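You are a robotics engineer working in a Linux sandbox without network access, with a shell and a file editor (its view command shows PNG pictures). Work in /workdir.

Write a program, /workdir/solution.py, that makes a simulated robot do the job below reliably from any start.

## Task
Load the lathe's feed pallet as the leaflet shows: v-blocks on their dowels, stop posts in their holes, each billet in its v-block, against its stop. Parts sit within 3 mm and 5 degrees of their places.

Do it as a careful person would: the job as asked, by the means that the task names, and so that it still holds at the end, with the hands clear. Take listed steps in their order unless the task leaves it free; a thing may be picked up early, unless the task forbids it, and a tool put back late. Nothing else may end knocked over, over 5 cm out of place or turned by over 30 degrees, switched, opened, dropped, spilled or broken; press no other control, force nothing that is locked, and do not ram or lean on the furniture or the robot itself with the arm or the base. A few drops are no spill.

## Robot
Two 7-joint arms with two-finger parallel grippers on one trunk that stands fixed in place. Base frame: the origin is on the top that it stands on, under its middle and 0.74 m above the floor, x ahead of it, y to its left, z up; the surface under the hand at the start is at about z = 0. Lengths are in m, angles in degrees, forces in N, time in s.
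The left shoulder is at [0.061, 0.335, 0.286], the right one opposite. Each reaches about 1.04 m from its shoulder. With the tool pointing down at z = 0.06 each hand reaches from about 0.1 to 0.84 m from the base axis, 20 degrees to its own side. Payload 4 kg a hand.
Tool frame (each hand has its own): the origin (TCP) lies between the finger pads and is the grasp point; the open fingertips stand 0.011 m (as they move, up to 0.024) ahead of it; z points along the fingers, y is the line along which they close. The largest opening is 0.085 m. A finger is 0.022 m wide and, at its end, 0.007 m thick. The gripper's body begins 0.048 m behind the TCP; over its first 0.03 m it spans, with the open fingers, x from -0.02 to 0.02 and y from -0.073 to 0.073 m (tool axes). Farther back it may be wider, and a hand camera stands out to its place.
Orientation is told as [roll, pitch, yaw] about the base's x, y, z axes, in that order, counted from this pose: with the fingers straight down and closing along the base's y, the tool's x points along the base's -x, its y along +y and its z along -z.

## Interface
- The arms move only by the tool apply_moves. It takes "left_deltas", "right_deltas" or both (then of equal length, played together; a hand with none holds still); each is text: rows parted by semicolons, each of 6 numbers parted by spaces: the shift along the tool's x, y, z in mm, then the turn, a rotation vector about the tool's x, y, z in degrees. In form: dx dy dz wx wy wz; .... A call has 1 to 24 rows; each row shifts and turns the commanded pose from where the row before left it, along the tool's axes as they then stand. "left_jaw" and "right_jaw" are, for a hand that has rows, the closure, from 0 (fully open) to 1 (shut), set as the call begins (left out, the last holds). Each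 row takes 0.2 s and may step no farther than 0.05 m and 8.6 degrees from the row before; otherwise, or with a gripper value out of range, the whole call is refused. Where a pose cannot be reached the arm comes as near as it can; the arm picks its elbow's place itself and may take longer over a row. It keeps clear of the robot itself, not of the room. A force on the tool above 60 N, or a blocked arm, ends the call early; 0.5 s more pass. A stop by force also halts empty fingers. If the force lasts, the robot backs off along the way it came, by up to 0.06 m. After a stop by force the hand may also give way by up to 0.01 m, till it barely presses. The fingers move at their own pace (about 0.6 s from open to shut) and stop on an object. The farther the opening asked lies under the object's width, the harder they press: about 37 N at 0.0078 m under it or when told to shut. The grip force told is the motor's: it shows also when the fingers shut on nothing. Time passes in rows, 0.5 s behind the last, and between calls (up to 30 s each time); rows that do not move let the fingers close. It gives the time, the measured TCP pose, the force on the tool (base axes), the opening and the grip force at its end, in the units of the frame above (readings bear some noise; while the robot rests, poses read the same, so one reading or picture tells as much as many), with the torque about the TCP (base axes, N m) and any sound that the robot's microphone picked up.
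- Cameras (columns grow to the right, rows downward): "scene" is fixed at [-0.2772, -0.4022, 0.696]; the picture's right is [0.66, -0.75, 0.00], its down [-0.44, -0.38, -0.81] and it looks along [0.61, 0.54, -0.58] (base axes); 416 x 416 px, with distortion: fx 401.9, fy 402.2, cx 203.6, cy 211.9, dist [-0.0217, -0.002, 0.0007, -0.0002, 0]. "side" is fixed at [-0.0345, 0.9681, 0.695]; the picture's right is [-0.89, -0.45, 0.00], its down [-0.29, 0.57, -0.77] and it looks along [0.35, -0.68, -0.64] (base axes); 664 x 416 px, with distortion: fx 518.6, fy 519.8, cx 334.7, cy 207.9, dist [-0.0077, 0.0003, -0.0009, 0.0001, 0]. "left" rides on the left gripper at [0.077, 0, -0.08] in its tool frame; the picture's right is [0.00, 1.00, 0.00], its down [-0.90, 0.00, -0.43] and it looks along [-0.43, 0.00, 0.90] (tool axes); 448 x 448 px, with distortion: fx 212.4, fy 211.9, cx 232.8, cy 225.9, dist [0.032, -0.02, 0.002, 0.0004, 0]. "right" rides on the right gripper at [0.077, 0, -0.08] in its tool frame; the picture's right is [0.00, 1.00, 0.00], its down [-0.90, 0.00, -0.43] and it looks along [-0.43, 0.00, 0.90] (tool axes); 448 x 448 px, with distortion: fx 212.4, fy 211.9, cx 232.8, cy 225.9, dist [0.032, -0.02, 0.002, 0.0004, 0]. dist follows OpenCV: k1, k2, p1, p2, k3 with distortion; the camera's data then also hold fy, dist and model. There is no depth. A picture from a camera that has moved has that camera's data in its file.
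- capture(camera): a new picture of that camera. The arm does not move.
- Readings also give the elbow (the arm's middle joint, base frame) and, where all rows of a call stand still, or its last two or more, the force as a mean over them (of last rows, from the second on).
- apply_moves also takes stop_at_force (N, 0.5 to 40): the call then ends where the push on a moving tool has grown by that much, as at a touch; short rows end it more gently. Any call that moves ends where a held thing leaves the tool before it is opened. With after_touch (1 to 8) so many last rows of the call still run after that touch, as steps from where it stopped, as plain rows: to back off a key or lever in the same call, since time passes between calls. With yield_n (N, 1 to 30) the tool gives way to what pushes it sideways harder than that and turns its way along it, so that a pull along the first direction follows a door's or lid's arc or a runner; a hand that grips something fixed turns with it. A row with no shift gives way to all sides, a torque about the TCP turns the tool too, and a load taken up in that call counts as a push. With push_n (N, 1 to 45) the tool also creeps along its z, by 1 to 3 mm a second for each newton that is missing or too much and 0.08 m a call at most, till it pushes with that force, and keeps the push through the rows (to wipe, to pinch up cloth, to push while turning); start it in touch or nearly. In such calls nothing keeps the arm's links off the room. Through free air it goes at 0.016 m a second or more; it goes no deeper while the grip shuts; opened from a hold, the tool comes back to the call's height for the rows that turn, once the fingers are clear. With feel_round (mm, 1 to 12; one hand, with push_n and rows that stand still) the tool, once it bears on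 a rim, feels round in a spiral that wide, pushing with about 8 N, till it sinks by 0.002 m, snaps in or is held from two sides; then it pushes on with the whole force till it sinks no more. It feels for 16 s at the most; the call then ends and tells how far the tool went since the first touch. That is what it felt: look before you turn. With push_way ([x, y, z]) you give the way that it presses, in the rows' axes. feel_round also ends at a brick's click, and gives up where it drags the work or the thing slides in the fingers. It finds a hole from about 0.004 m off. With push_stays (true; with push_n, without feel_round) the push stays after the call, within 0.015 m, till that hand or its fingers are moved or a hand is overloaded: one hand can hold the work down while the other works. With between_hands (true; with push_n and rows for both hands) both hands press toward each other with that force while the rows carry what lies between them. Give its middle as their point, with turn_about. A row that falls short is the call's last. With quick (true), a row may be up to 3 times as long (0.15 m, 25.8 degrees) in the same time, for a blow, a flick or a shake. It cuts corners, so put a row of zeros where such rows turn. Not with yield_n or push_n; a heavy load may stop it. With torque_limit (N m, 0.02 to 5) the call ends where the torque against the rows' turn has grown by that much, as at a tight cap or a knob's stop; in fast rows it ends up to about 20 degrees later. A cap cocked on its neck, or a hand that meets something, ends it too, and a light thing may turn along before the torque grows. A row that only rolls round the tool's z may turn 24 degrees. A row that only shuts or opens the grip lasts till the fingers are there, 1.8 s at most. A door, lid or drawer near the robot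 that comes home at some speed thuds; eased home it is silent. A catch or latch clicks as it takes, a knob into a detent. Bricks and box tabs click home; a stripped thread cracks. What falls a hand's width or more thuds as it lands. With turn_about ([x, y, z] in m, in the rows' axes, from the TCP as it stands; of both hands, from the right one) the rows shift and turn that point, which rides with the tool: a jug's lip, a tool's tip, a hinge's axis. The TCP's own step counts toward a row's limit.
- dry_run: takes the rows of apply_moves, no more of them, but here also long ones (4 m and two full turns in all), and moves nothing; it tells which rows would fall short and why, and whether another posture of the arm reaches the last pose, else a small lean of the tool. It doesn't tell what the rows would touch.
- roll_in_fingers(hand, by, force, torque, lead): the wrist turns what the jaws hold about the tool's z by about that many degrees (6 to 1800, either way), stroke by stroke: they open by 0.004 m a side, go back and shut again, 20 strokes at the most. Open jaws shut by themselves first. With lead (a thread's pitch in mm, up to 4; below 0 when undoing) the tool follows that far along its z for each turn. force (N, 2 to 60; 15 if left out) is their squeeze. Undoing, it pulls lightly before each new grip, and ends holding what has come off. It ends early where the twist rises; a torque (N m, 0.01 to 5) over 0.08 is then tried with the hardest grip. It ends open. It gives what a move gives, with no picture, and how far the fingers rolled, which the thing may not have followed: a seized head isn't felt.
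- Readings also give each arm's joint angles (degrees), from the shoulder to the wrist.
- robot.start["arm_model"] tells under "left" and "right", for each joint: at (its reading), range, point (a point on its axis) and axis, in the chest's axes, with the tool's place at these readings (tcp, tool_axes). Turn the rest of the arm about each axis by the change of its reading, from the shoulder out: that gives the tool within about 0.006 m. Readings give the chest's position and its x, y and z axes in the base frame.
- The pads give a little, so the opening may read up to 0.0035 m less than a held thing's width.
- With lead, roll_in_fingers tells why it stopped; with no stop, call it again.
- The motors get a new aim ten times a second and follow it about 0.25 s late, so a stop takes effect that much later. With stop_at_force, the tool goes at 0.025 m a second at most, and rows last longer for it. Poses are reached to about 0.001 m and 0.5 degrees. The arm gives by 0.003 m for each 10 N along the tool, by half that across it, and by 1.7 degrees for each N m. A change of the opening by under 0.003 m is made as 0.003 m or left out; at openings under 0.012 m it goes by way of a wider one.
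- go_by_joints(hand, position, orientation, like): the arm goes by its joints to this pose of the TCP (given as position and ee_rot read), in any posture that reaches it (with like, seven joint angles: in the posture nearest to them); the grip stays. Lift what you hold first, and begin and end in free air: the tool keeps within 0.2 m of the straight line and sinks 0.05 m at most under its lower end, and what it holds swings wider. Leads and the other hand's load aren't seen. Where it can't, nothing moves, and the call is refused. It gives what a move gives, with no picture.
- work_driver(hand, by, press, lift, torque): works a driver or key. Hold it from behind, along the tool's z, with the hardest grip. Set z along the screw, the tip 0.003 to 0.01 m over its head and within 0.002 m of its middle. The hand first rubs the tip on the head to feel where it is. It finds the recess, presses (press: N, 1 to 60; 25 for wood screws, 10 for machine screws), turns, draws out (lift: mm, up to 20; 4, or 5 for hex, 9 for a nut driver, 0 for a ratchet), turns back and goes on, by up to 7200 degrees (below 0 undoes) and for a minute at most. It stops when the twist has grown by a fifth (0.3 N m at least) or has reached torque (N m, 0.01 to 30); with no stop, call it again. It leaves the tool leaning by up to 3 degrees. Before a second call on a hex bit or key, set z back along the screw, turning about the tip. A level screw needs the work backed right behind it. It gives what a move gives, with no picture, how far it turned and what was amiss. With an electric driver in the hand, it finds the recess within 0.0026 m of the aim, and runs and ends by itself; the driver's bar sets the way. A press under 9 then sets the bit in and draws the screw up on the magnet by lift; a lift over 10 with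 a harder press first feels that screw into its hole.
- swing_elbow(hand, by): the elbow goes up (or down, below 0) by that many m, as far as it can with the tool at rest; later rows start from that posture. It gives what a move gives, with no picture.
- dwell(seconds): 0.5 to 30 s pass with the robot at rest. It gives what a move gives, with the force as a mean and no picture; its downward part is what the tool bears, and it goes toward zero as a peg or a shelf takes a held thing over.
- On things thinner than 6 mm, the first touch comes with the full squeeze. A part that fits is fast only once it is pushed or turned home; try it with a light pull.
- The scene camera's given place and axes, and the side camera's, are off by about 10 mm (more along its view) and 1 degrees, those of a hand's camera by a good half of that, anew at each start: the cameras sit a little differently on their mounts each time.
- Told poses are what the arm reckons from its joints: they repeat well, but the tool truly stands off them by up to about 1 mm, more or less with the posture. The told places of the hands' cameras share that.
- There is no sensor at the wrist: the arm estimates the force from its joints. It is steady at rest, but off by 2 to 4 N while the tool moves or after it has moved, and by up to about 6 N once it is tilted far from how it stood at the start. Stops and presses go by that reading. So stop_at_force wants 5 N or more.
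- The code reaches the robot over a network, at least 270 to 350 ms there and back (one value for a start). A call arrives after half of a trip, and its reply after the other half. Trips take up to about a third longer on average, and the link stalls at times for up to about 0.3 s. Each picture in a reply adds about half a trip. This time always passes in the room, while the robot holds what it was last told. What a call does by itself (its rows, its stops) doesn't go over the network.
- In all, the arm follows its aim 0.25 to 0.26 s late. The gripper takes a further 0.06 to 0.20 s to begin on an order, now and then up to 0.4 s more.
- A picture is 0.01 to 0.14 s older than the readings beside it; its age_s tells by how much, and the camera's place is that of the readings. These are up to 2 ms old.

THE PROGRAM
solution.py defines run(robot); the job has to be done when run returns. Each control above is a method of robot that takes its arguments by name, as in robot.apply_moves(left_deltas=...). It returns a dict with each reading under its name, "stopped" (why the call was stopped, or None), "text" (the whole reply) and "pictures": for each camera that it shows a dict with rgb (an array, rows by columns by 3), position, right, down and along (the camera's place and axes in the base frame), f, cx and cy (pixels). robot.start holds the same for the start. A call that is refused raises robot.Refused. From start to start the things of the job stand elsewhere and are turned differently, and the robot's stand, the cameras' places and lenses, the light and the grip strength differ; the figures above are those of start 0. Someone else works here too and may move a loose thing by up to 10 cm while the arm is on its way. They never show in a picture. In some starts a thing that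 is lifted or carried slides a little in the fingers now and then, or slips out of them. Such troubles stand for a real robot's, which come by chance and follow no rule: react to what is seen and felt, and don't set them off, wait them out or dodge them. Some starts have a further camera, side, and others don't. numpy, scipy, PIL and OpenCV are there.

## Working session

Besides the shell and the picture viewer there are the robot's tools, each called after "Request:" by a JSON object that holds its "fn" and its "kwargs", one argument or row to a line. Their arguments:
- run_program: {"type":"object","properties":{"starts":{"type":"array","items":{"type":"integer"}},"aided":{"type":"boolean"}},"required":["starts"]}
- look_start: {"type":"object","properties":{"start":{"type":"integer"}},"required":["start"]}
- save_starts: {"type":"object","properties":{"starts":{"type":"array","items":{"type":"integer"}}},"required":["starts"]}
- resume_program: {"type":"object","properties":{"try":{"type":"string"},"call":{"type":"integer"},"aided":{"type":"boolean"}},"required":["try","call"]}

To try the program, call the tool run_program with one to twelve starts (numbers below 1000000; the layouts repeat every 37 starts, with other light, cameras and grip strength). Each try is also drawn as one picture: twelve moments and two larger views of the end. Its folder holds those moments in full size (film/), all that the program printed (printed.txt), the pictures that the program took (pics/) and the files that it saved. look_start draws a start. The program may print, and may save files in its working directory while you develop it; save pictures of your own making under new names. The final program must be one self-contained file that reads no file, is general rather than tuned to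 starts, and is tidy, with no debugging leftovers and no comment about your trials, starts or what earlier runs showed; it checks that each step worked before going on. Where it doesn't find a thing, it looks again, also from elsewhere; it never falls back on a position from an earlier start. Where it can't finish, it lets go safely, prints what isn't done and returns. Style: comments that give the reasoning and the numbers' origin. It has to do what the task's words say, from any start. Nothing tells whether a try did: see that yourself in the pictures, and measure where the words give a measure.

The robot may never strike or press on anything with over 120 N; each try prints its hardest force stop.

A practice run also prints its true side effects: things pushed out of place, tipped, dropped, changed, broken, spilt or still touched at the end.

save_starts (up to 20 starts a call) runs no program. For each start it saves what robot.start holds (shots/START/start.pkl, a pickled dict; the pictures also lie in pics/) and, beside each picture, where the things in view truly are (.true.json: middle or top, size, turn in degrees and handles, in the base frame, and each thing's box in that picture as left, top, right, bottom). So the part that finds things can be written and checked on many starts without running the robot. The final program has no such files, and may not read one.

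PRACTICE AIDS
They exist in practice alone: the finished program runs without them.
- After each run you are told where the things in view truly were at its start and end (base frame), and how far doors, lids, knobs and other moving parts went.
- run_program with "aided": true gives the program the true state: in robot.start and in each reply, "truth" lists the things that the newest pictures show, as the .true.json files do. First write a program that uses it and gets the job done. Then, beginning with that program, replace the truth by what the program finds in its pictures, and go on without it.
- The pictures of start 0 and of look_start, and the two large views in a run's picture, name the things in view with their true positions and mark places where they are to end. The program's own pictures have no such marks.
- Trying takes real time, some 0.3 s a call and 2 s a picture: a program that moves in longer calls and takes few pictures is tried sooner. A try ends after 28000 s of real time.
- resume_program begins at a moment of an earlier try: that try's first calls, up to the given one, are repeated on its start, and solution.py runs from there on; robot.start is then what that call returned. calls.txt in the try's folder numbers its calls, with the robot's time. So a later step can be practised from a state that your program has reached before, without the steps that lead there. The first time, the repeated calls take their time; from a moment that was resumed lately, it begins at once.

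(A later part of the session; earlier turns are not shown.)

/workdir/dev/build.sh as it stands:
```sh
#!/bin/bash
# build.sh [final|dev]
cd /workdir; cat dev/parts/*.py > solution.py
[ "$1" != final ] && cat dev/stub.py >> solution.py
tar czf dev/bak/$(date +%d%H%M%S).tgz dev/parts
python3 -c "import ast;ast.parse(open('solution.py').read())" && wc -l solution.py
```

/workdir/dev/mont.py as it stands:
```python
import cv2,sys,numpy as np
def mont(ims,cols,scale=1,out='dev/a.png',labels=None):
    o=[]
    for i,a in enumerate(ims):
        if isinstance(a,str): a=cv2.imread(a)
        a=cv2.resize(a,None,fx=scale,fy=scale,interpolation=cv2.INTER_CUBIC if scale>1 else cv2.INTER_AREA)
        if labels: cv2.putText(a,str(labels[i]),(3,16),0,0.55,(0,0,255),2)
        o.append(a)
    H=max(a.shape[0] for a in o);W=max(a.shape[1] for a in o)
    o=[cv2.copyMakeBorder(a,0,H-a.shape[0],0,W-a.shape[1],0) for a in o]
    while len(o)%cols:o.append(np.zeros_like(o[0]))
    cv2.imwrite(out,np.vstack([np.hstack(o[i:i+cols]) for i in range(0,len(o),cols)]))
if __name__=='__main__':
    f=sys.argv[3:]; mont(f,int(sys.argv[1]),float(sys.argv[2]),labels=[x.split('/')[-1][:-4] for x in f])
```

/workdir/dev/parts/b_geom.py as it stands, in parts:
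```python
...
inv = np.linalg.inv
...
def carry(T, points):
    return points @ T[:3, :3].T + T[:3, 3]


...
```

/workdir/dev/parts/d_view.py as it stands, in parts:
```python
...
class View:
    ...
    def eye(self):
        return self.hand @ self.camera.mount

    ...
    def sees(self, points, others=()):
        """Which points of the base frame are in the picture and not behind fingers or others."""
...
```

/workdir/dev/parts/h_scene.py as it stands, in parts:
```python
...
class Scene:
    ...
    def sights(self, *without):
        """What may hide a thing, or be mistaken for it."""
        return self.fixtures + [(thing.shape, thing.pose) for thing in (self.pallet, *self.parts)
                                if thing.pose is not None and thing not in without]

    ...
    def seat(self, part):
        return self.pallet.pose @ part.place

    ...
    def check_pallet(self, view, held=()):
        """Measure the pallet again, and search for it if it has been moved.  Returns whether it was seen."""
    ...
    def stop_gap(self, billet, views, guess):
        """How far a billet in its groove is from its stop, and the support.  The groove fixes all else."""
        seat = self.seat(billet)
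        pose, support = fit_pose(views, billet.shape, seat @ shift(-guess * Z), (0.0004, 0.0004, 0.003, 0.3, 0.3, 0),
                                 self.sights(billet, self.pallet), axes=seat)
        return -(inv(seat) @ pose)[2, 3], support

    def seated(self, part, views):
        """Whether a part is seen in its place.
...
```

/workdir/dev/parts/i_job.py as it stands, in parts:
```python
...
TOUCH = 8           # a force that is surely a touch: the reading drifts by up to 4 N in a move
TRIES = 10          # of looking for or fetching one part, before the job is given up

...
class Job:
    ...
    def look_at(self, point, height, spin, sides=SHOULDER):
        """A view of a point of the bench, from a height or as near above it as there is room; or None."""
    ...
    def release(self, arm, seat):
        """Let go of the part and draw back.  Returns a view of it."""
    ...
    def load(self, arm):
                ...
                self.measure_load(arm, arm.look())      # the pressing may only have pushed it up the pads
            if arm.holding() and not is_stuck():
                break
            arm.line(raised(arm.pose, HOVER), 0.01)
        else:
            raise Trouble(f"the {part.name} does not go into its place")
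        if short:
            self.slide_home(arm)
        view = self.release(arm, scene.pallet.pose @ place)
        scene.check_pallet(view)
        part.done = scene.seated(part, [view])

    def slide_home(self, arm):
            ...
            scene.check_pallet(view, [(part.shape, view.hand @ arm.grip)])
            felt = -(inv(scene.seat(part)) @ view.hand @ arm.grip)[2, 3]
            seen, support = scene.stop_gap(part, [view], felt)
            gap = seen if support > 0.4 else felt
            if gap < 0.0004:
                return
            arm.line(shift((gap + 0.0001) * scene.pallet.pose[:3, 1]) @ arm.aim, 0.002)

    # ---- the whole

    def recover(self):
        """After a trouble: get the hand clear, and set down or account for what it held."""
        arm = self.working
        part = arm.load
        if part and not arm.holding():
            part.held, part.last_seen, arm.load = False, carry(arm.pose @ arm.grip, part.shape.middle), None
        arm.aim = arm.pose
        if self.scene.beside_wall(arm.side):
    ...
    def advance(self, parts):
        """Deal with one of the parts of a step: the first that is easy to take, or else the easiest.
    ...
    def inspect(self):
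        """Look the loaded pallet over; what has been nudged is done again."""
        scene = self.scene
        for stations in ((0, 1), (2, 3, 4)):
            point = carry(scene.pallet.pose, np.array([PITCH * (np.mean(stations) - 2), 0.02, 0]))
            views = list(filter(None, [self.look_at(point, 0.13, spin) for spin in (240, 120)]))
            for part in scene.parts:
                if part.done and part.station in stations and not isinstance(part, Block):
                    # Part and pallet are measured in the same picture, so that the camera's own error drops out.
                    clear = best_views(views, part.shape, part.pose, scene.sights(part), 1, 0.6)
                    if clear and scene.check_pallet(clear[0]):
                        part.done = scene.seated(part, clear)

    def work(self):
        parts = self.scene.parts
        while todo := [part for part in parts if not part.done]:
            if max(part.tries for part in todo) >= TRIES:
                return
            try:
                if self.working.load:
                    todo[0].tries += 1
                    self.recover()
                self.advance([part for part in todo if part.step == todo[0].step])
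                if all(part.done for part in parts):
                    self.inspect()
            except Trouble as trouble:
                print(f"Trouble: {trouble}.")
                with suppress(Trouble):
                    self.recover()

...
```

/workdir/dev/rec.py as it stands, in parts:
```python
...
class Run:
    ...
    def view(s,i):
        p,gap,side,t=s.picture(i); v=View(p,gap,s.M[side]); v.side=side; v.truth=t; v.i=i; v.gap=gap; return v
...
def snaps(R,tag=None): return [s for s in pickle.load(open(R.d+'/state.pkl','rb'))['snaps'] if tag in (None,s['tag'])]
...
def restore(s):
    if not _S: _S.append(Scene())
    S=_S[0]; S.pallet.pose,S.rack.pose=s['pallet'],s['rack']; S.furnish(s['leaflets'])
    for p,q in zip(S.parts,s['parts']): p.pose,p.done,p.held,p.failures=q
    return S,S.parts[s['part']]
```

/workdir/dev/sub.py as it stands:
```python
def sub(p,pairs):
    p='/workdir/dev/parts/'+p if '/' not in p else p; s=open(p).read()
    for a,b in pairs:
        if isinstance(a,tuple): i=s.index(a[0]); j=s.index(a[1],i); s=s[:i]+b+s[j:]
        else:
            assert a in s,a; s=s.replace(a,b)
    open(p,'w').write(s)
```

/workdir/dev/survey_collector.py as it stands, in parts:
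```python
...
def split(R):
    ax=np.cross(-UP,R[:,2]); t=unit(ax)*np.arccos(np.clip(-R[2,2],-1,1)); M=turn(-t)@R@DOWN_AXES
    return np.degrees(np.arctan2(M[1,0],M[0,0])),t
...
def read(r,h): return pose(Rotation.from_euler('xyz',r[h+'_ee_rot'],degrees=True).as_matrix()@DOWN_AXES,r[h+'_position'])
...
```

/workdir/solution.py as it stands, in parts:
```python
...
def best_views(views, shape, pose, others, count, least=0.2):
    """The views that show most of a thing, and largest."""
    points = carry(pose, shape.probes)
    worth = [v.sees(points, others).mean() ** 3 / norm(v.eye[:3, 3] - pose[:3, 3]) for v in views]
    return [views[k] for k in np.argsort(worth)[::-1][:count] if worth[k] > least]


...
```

```bash
cd /workdir; cat dev/lib.py | head -30; cat dev/parts/f_search.py | sed -n 1,40p; cat > dev/t_insp2.py <<'E'
exec(open('/workdir/dev/rec.py').read())
for run in sorted(glob.glob('/workdir/runs/028_*')+glob.glob('/workdir/runs/032_*')):
    R=Run(run.split('/')[-1]); ins=[int(l.split()[0]) for l in R.log if l.endswith('INSPECT')]
    if not ins: continue
    sn=[s for s in snaps(R,'seated') if s['call']>ins[0]]
    calls=sorted({s['call'] for s in sn})[:2]
    for c in calls:
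        caps=[i for i in R.caps if i<=c][-2:]; V=[R.view(i) for i in caps]
        s0=[s for s in sn if s['call']==c][0]
        S,_=restore(s0); st=(0,1) if c==calls[0] else (2,3,4)
        for k,p in enumerate(S.parts):
            if isinstance(p,Billet) and p.station in st:
                out=[]
                for v in V:
                    S,_=restore(s0)
                    vis=v.sees(carry(p.pose,p.shape.probes),S.sights(p)).mean()
                    S.check_pallet(v); ok=S.seated(p,[v]); g,sup=S.stop_gap(p,[v],0)
                    d=carry(inv(S.seat(p)),v.eye[:3,3])
                    out.append('%5.1f sup %.2f vis %.2f eye(ax %4.0f side %4.0f up %3.0f) %s'%(g*1e3,sup,vis,d[2]*1e3,d[1]*1e3,-d[0]*1e3,'  ' if ok else 'NO'))
                print(run[-4:],p.name[:5],' | '.join(out),flush=True)
E
timeout 550 python3 dev/t_insp2.py
```

```text
import glob,pickle,sys,json,time
sys.path.insert(0,'/workdir/dev')
from mont import mont
for _f in sorted(glob.glob('/workdir/dev/parts/*.py')): exec(compile(open(_f).read(),_f,'exec'))
def draw(view,items,sc=3,crop=True,others=(),pad=14):
    im=cv2.resize(view.rgb[...,::-1].clip(0,255).astype(np.uint8),None,fx=sc,fy=sc,interpolation=cv2.INTER_CUBIC); alls=[]
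    for shape,T in items:
        eye=carry(inv(T),view.eye[:3,3]); e=shape.outline(eye)[:,:3] if len(shape.edges) else shape.skin
        e=e[~shape.hides(eye,e,-0.0005)]; p=carry(T,e)
        if len(shape.edges): p=p[view.sees(p,others)]
        uv=view.project(p); alls.append(uv)
        for u,v in (uv+.5)*sc-.5:
            if abs(u)<9999 and abs(v)<9999: cv2.circle(im,(int(round(u)),int(round(v))),1,(255,0,255),-1)
    if crop:
        uv=np.vstack(alls)
        if len(uv):
            a=np.clip(uv.min(0)-pad,0,440).astype(int)*sc; b=np.clip(uv.max(0)+pad,8,448).astype(int)*sc; im=im[a[1]:b[1],a[0]:b[0]]
    return im
def truth(s):
    T={}
    for f in glob.glob(f'/workdir/shots/{s}/pics/*.true.json'):
        for t in json.load(open(f))['things']: T[(t['name'],tuple(t['centre']))]=t
    return list(T.values())
def tpose(t):
    c=np.array(t['centre']); n=t['name']
    if 'billet' in n: return shift(c)@turn(t['yaw']*Z)@turn(90*Y)
    if 'post' in n: return shift(c[0],c[1],t['foot_top_z'][0]+SPIGOT)
    return shift(c[0],c[1],t['foot_top_z'][0])@turn(t['yaw']*Z)
# ------------------------------------------------------------------- finding

# Ranges of log(red/green), log(green/blue) and log(brightness), each counted from the bench
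# top's own, which takes out the light and the camera's colour cast.  Bare metal mirrors the
# grey bench, so it is told by its stripes instead: by how it differs from its surroundings.
COLOURS = {
    "pallet": ((-0.12, 0.08), (-0.25, -0.04), (-1.3, -0.1)),        # bluer than the shadow round it
    "wood": ((0.12, 0.45), (0.15, 0.6), (-0.6, 0.7)),
    "blue": ((-1.2, -0.22), (-1.2, -0.28), (-2, 2)),
    "green": ((-1.5, -0.35), (0.2, 1.0), (-2, 2)),
    "red": ((0.6, 2.0), (-0.2, 0.3), (-2, 2)),
    "yellow": ((-0.05, 0.45), (0.6, 3.0), (-2, 2)),
    "white": ((-0.08, 0.08), (-0.08, 0.1), (0.2, 2)),
    "brass": ((-0.02, 0.4), (0.35, 2.0), (-2, 2)),
    "copper": ((0.28, 0.8), (0.15, 0.7), (-2, 2)),
    "nylon": ((-0.06, 0.1), (-0.04, 0.16), (0.25, 2)),
    "aluminium": ((-0.09, 0.09), (-0.12, 0.08), (-1, 2)),
    "steel": ((-0.12, 0.09), (-0.2, 0.06), (-1.2, 1)),
}
BARE_METAL = ("aluminium", "steel")
CELL = 0.004


class Map:
    """Pictures laid onto a level plane, so that things show in their true size and from all sides at once.

    An area is a level frame and the half lengths of a rectangle about its origin.
    Each cell tells, from 0 to 1, how far the views agree that it has the thing's colour.
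    """

    def __init__(self, thing, views, area, height, others):
        self.shape = thing.shape
        self.frame = area[0] @ shift(-area[1], -area[2], 0)
        xs, ys = np.meshgrid(*(np.arange(0, 2 * half, CELL) for half in area[1:]))
        points = carry(self.frame, np.c_[xs.ravel(), ys.ravel(), np.full(xs.size, height)])
        low, high = np.array(COLOURS[thing.colour]).T
        total, cover = np.zeros(xs.shape), 0.02
        for view in views:
            local = carry(inv(view.eye), points)
            uv = view.pixels(local).reshape(*xs.shape, 2)
1024 alumi   0.3 sup 0.84 vis 0.94 eye(ax  -37 side  -26 up 144)    |  -0.1 sup 0.79 vis 0.82 eye(ax   74 side  -80 up 143)   
1024 coppe  -0.9 sup 0.81 vis 0.92 eye(ax  -37 side   50 up 156)    |  -0.5 sup 0.77 vis 0.84 eye(ax   74 side   -4 up 155)   
1024 nylon  -0.5 sup 0.95 vis 0.94 eye(ax  -10 side  -11 up 141)    |  -0.6 sup 0.94 vis 0.66 eye(ax   94 side  -80 up 141)   
1024 brass  -0.7 sup 0.79 vis 0.76 eye(ax  -10 side  141 up 152)    |  -0.8 sup 0.84 vis 0.46 eye(ax   94 side   72 up 152)   
1024 steel  -0.9 sup 0.71 vis 0.86 eye(ax  -10 side   65 up 147)    |  -0.5 sup 0.77 vis 0.86 eye(ax   94 side   -4 up 147)   
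1025 alumi  -0.5 sup 0.83 vis 0.92 eye(ax  -19 side   22 up 148)    |  -0.6 sup 0.84 vis 0.90 eye(ax   97 side  -33 up 149)   
1025 coppe   0.3 sup 0.72 vis 0.88 eye(ax  -19 side   98 up 160)    |  -0.3 sup 0.80 vis 0.80 eye(ax   97 side   43 up 161)   
1025 nylon  -0.5 sup 0.92 vis 0.90 eye(ax   -8 side   -9 up 151)    |  -0.2 sup 0.93 vis 0.60 eye(ax   97 side  -82 up 153)   
1025 brass  -0.9 sup 0.81 vis 0.70 eye(ax   -8 side  143 up 162)    |   0.4 sup 0.87 vis 0.48 eye(ax   97 side   70 up 163)   
1025 steel  -1.3 sup 0.75 vis 0.86 eye(ax   -8 side   67 up 157)    |  -0.5 sup 0.86 vis 0.82 eye(ax   97 side   -6 up 158)   
1026 alumi  -0.5 sup 0.86 vis 0.86 eye(ax   95 side   15 up 138)    |  -0.1 sup 0.80 vis 0.80 eye(ax   64 side -119 up 139)   
1026 coppe  -1.0 sup 0.82 vis 0.80 eye(ax   95 side   91 up 150)    |  -0.3 sup 0.84 vis 0.80 eye(ax   64 side  -43 up 151)   
1026 nylon  -0.9 sup 0.94 vis 0.64 eye(ax  103 side  -52 up 146)    |   0.0 sup 0.91 vis 0.58 eye(ax    8 side -152 up 145)   
1026 brass  -0.5 sup 0.87 vis 0.70 eye(ax  103 side  100 up 157)    |  -0.7 sup 0.70 vis 0.84 eye(ax    8 side   -0 up 156)   
1026 steel  -0.3 sup 0.80 vis 0.82 eye(ax  103 side   24 up 152)    |   0.0 sup 0.81 vis 0.86 eye(ax    8 side  -76 up 151)   
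1027 alumi   0.1 sup 0.56 vis 0.72 eye(ax   26 side -111 up 151)    |  -1.2 sup 0.69 vis 0.90 eye(ax  -42 side   -6 up 152)   
1027 coppe  -0.9 sup 0.75 vis 0.88 eye(ax   26 side  -35 up 163)    |  -0.8 sup 0.84 vis 0.88 eye(ax  -42 side   70 up 164)   
1027 nylon   0.1 sup 0.86 vis 0.96 eye(ax   48 side -143 up 155)    |  -0.3 sup 0.94 vis 0.88 eye(ax  -49 side  -66 up 156)   
1027 brass   2.0 sup 0.77 vis 0.84 eye(ax   48 side    9 up 166) NO |   0.8 sup 0.80 vis 0.70 eye(ax  -49 side   86 up 166)   
1027 steel  -0.1 sup 0.68 vis 0.82 eye(ax   48 side  -67 up 161)    |  -0.3 sup 0.62 vis 0.86 eye(ax  -49 side   10 up 161)   
1028 alumi  -0.0 sup 0.73 vis 0.94 eye(ax  -40 side  -18 up 146)    |  -0.3 sup 0.71 vis 0.76 eye(ax   81 side  -61 up 146)   
1028 coppe  -0.4 sup 0.67 vis 0.88 eye(ax  -40 side   58 up 158)    |  -0.1 sup 0.73 vis 0.82 eye(ax   81 side   15 up 158)   
1028 nylon   0.8 sup 0.94 vis 0.88 eye(ax  -15 side  -12 up 144)    |   0.0 sup 0.92 vis 0.56 eye(ax   97 side  -72 up 145)   
1028 brass  -0.8 sup 0.67 vis 0.76 eye(ax  -15 side  140 up 155)    |  -0.7 sup 0.83 vis 0.62 eye(ax   97 side   80 up 155)   
1028 steel  -0.6 sup 0.66 vis 0.82 eye(ax  -15 side   64 up 150)    |  -0.0 sup 0.68 vis 0.78 eye(ax   97 side    4 up 151)   
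1029 alumi   0.7 sup 0.58 vis 0.90 eye(ax   65 side -100 up 138)    |  -0.3 sup 0.70 vis 0.94 eye(ax  -53 side  -45 up 137)   
1029 coppe   1.2 sup 0.78 vis 0.82 eye(ax   65 side  -24 up 150)    |  -2.3 sup 0.75 vis 0.86 eye(ax  -53 side   31 up 149) NO
1029 nylon  -0.3 sup 0.79 vis 0.72 eye(ax   76 side -120 up 142)    |  -0.7 sup 0.93 vis 0.74 eye(ax  -48 side  -82 up 142)   
1029 brass  -0.1 sup 0.78 vis 0.76 eye(ax   76 side   32 up 153)    |  -1.0 sup 0.80 vis 0.82 eye(ax  -48 side   70 up 153)   
1029 steel   1.4 sup 0.76 vis 0.82 eye(ax   76 side  -44 up 148)    |   0.5 sup 0.62 vis 0.86 eye(ax  -48 side   -6 up 148)   
1030 alumi  -0.1 sup 0.74 vis 0.94 eye(ax  -40 side  -19 up 150)    |  -0.4 sup 0.79 vis 0.80 eye(ax   78 side  -79 up 149)   
1030 coppe  -1.1 sup 0.72 vis 0.86 eye(ax  -40 side   57 up 162)    |  -0.3 sup 0.75 vis 0.78 eye(ax   78 side   -3 up 161)   
1030 nylon  -0.3 sup 0.92 vis 0.88 eye(ax  -10 side   -6 up 146)    |  -0.5 sup 0.93 vis 0.66 eye(ax  101 side  -82 up 148)   
1030 brass  -0.2 sup 0.80 vis 0.70 eye(ax  -10 side  146 up 157)    |  -0.7 sup 0.82 vis 0.52 eye(ax  101 side   70 up 158)   
1030 steel  -0.6 sup 0.72 vis 0.86 eye(ax  -10 side   70 up 152)    |  -0.5 sup 0.79 vis 0.80 eye(ax  101 side   -6 up 153)   
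1031 alumi   0.3 sup 0.79 vis 0.96 eye(ax  -23 side   24 up 141)    |  -0.3 sup 0.72 vis 0.94 eye(ax  101 side  -36 up 141)   
1031 coppe  -0.8 sup 0.75 vis 0.86 eye(ax  -23 side  100 up 153)    |  -0.8 sup 0.71 vis 0.78 eye(ax  101 side   40 up 153)   
1031 nylon   0.5 sup 0.91 vis 0.90 eye(ax   -9 side   -3 up 143)    |  -0.3 sup 0.91 vis 0.64 eye(ax  103 side  -86 up 144)   
1031 brass  -0.8 sup 0.64 vis 0.80 eye(ax   -9 side  149 up 154)    |  -0.8 sup 0.73 vis 0.58 eye(ax  103 side   66 up 155)   
1031 steel  -0.4 sup 0.71 vis 0.80 eye(ax   -9 side   73 up 149)    |  -0.2 sup 0.73 vis 0.74 eye(ax  103 side  -10 up 150)   
1032 alumi  -0.7 sup 0.77 vis 0.96 eye(ax  -32 side   -2 up 149)    |   0.1 sup 0.80 vis 0.94 eye(ax   76 side  -68 up 150)   
1032 coppe  -0.8 sup 0.65 vis 0.90 eye(ax  -32 side   74 up 161)    |  -0.4 sup 0.81 vis 0.80 eye(ax   76 side    8 up 162)   
1032 nylon   0.3 sup 0.91 vis 0.88 eye(ax    1 side   -5 up 147)    |  -0.3 sup 0.93 vis 0.70 eye(ax   94 side  -92 up 148)   
1032 brass   0.7 sup 0.61 vis 0.50 eye(ax    1 side  147 up 158)    |  -0.9 sup 0.78 vis 0.52 eye(ax   94 side   60 up 159)   
1032 steel  -0.5 sup 0.73 vis 0.80 eye(ax    1 side   71 up 153)    |   0.6 sup 0.78 vis 0.74 eye(ax   94 side  -16 up 154)   
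1033 alumi  -0.1 sup 0.73 vis 0.94 eye(ax  -40 side  -19 up 141)    |  -0.1 sup 0.76 vis 0.80 eye(ax   88 side  -54 up 141)   
1033 coppe  -1.1 sup 0.78 vis 0.94 eye(ax  -40 side   57 up 153)    |  -0.6 sup 0.72 vis 0.82 eye(ax   88 side   22 up 153)   
1033 nylon   0.3 sup 0.93 vis 0.88 eye(ax  -27 side  -15 up 139)    |  -0.2 sup 0.93 vis 0.62 eye(ax   95 side  -63 up 139)   
1033 brass   0.1 sup 0.76 vis 0.78 eye(ax  -27 side  137 up 149)    |   0.9 sup 0.80 vis 0.66 eye(ax   95 side   89 up 149)   
1033 steel  -1.1 sup 0.66 vis 0.88 eye(ax  -27 side   61 up 144)    |  -0.3 sup 0.73 vis 0.86 eye(ax   95 side   13 up 144)   
1049 alumi   0.0 sup 0.67 vis 0.90 eye(ax   63 side -100 up 147)    |  -0.7 sup 0.77 vis 0.96 eye(ax  -55 side  -42 up 147)   
1049 coppe  -0.3 sup 0.75 vis 0.88 eye(ax   63 side  -24 up 159)    |  -0.1 sup 0.80 vis 0.92 eye(ax  -55 side   34 up 160)   
1049 nylon   1.6 sup 0.88 vis 0.86 eye(ax -120 side  -91 up 124)    |   0.9 sup 0.92 vis 0.76 eye(ax  -45 side  -75 up 152)   
1049 brass   0.4 sup 0.82 vis 0.86 eye(ax -120 side   61 up 134)    |   0.8 sup 0.84 vis 0.86 eye(ax  -45 side   77 up 162)   
1049 steel   0.3 sup 0.81 vis 0.86 eye(ax -120 side  -15 up 129)    |  -1.1 sup 0.69 vis 0.86 eye(ax  -45 side    1 up 157)   
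1053 alumi  -1.0 sup 0.71 vis 0.92 eye(ax  128 side   10 up 141)    |  -1.0 sup 0.65 vis 0.86 eye(ax   97 side -123 up 143)   
1053 coppe  -1.5 sup 0.73 vis 0.80 eye(ax  128 side   86 up 153)    |  -0.3 sup 0.77 vis 0.84 eye(ax   97 side  -47 up 155)   
1053 nylon   0.3 sup 0.85 vis 0.52 eye(ax  104 side  -64 up 157)    |   1.0 sup 0.83 vis 0.66 eye(ax   -0 side -153 up 156)   
1053 brass  -1.0 sup 0.77 vis 0.66 eye(ax  104 side   88 up 167)    |  -0.7 sup 0.67 vis 0.84 eye(ax   -0 side   -1 up 166)   
1053 steel  -1.1 sup 0.62 vis 0.78 eye(ax  104 side   12 up 162)    |  -0.7 sup 0.78 vis 0.82 eye(ax   -0 side  -77 up 162)   
1040 alumi   0.6 sup 0.53 vis 0.78 eye(ax   45 side -116 up 148)    |  -0.5 sup 0.70 vis 0.92 eye(ax  -56 side  -17 up 147)   
1040 coppe  -1.2 sup 0.71 vis 0.86 eye(ax   45 side  -40 up 160)    |  -3.2 sup 0.74 vis 0.90 eye(ax  -56 side   59 up 159) NO
1040 nylon  -0.6 sup 0.83 vis 0.78 eye(ax   62 side -148 up 150)    |  -0.6 sup 0.93 vis 0.82 eye(ax  -60 side  -74 up 153)   
1040 brass   1.3 sup 0.72 vis 0.84 eye(ax   62 side    4 up 161)    |   0.3 sup 0.84 vis 0.78 eye(ax  -60 side   78 up 164)   
1040 steel   0.0 sup 0.70 vis 0.76 eye(ax   62 side  -72 up 156)    |  -0.3 sup 0.67 vis 0.82 eye(ax  -60 side    2 up 159)   
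1044 alumi   0.8 sup 0.76 vis 0.92 eye(ax  -47 side  -45 up 146)    |   0.8 sup 0.82 vis 0.92 eye(ax   52 side   26 up 146)   
1044 coppe  -1.5 sup 0.70 vis 0.94 eye(ax  -47 side   31 up 158)    |  -1.0 sup 0.82 vis 0.86 eye(ax   52 side  102 up 158)   
1044 nylon   0.7 sup 0.84 vis 0.78 eye(ax   88 side -124 up 156)    |   0.8 sup 0.91 vis 0.78 eye(ax  -50 side -106 up 151)   
1044 brass  -0.2 sup 0.78 vis 0.76 eye(ax   88 side   28 up 167)    |  -1.0 sup 0.79 vis 0.82 eye(ax  -50 side   46 up 162)   
1044 steel   0.0 sup 0.77 vis 0.78 eye(ax   88 side  -48 up 162)    |  -2.7 sup 0.72 vis 0.82 eye(ax  -50 side  -30 up 157) NO
```

```bash
cd /workdir; cat > dev/x.py <<'E'
exec(open('/workdir/dev/sub.py').read())
sub('i_job.py',[
('''        view = self.release(arm, scene.pallet.pose @ place)
        scene.check_pallet(view)
        part.done = scene.seated(part, [view])
''','''        part.done = self.in_place(part, [self.release(arm, scene.pallet.pose @ place)])
'''),
('''    # ---- the whole
''','''    def in_place(self, part, views):
        """Whether a part is seen in its place.  A single view can be 3 mm off, so in doubt one more is taken."""
        scene = self.scene

        def shows(view):
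            scene.check_pallet(view)    # measured in the same picture, so that the camera's own error drops out
            return scene.seated(part, [view])

        if any(map(shows, views)):
            return True
        view = self.look_at(scene.seat(part)[:3, 3] * (1, 1, 0), 0.13, 180)
        return view is not None and shows(view)

    # ---- the whole
'''),
('''                    # Part and pallet are measured in the same picture, so that the camera's own error drops out.
                    clear = best_views(views, part.shape, part.pose, scene.sights(part), 1, 0.6)
                    if clear and scene.check_pallet(clear[0]):
                        part.done = scene.seated(part, clear)
''','''                    if clear := best_views(views, part.shape, part.pose, scene.sights(part), 2, 0.6):
                        part.done = self.in_place(part, clear)
'''),
('''        parts = self.scene.parts
        while todo := [part for part in parts if not part.done]:
            if max(part.tries for part in todo) >= TRIES:
                return
''','''        """Do the steps in their order.  Where a part is given up, the rest of its step is still done."""
        parts = self.scene.parts
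        while left := [part for part in parts if not part.done]:
            todo = [part for part in left if part.step == left[0].step and part.tries < TRIES]
            if not todo:
                return
'''),
('''                self.advance([part for part in todo if part.step == todo[0].step])
''','''                self.advance(todo)
'''),
("TRIES = 10          # of looking for or fetching one part, before the job is given up","TRIES = 10          # of looking for or fetching one part, before it is given up"),
])
E
python3 dev/x.py; grep -n "def best_views" -A8 dev/parts/*.py; dev/build.sh final; diff solution.py dev/bak/final_2112.py; python3 -m pyflakes solution.py 2>/dev/null; cat dev/check.py
```

```text
dev/parts/f_search.py:100:def best_views(views, shape, pose, others, count, least=0.2):
dev/parts/f_search.py-101-    """The views that show most of a thing, and largest."""
dev/parts/f_search.py-102-    points = carry(pose, shape.probes)
dev/parts/f_search.py-103-    worth = [v.sees(points, others).mean() ** 3 / norm(v.eye[:3, 3] - pose[:3, 3]) for v in views]
dev/parts/f_search.py-104-    return [views[k] for k in np.argsort(worth)[::-1][:count] if worth[k] > least]
dev/parts/f_search.py-105-
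dev/parts/f_search.py-106-
dev/parts/f_search.py-107-def search(thing, views, area, others, rests, doubt, sift=lambda pose, support: True, rough=False):
dev/parts/f_search.py-108-    """Where a thing most likely is, by its colour and its edges together; None if nowhere.
1893 solution.py
1460c1460
< TRIES = 10          # of looking for or fetching one part, before it is given up
---
> TRIES = 10          # of looking for or fetching one part, before the job is given up
1773c1773,1775
<         part.done = self.in_place(part, [self.release(arm, scene.pallet.pose @ place)])
---
>         view = self.release(arm, scene.pallet.pose @ place)
>         scene.check_pallet(view)
>         part.done = scene.seated(part, [view])
1789,1801d1790
<     def in_place(self, part, views):
<         """Whether a part is seen in its place.  A single view can be 3 mm off, so in doubt one more is taken."""
<         scene = self.scene
< 
<         def shows(view):
<             scene.check_pallet(view)    # measured in the same picture, so that the camera's own error drops out
<             return scene.seated(part, [view])
< 
<         if any(map(shows, views)):
<             return True
<         view = self.look_at(scene.seat(part)[:3, 3] * (1, 1, 0), 0.13, 180)
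<         return view is not None and shows(view)
< 
1851,1852c1840,1843
<                     if clear := best_views(views, part.shape, part.pose, scene.sights(part), 2, 0.6):
<                         part.done = self.in_place(part, clear)
---
>                     # Part and pallet are measured in the same picture, so that the camera's own error drops out.
>                     clear = best_views(views, part.shape, part.pose, scene.sights(part), 1, 0.6)
>                     if clear and scene.check_pallet(clear[0]):
>                         part.done = scene.seated(part, clear)
1855d1845
<         """Do the steps in their order.  Where a part is given up, the rest of its step is still done."""
1857,1859c1847,1848
<         while left := [part for part in parts if not part.done]:
<             todo = [part for part in left if part.step == left[0].step and part.tries < TRIES]
<             if not todo:
---
>         while todo := [part for part in parts if not part.done]:
>             if max(part.tries for part in todo) >= TRIES:
1865c1854
<                 self.advance(todo)
---
>                 self.advance([part for part in todo if part.step == todo[0].step])
import numpy as np,sys
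# per start: pallet x y yaw | 5 blocks x y | 5 billets x y (stations 1..5) | posts x y (any order), in mm
for line in sys.stdin:
    if not line.strip(): continue
    tag,rest=line.split(':'); P,B,L,S=[np.array(p.split(),float) for p in rest.split('|')]
    a=np.radians(P[2]); R=np.array([[np.cos(a),-np.sin(a)],[np.sin(a),np.cos(a)]])
    B,L,S=[(v.reshape(-1,2)-P[:2])@R for v in (B,L,S)]; xs=76.*np.arange(-2,3)
    # the told yaw is rounded to a degree: refine it within that
    hole=np.array([65.5,45.5,65.5,45.5,65.5]); S=S[S[:,0].argsort()]
    want=[np.c_[xs,np.full(5,-2.5)],np.c_[xs,hole-8-np.array([60,40,60,40,60])],np.c_[xs,hole]]
    best=min(([np.linalg.norm(v@np.array([[np.cos(d),-np.sin(d)],[np.sin(d),np.cos(d)]])-w,axis=1).max() for v,w in zip((B,L,S),want)] for d in np.radians(np.linspace(-.5,.5,11))),key=sum)
    print(tag,'worst mm: blocks %.1f billets %.1f posts %.1f'%tuple(best))
```

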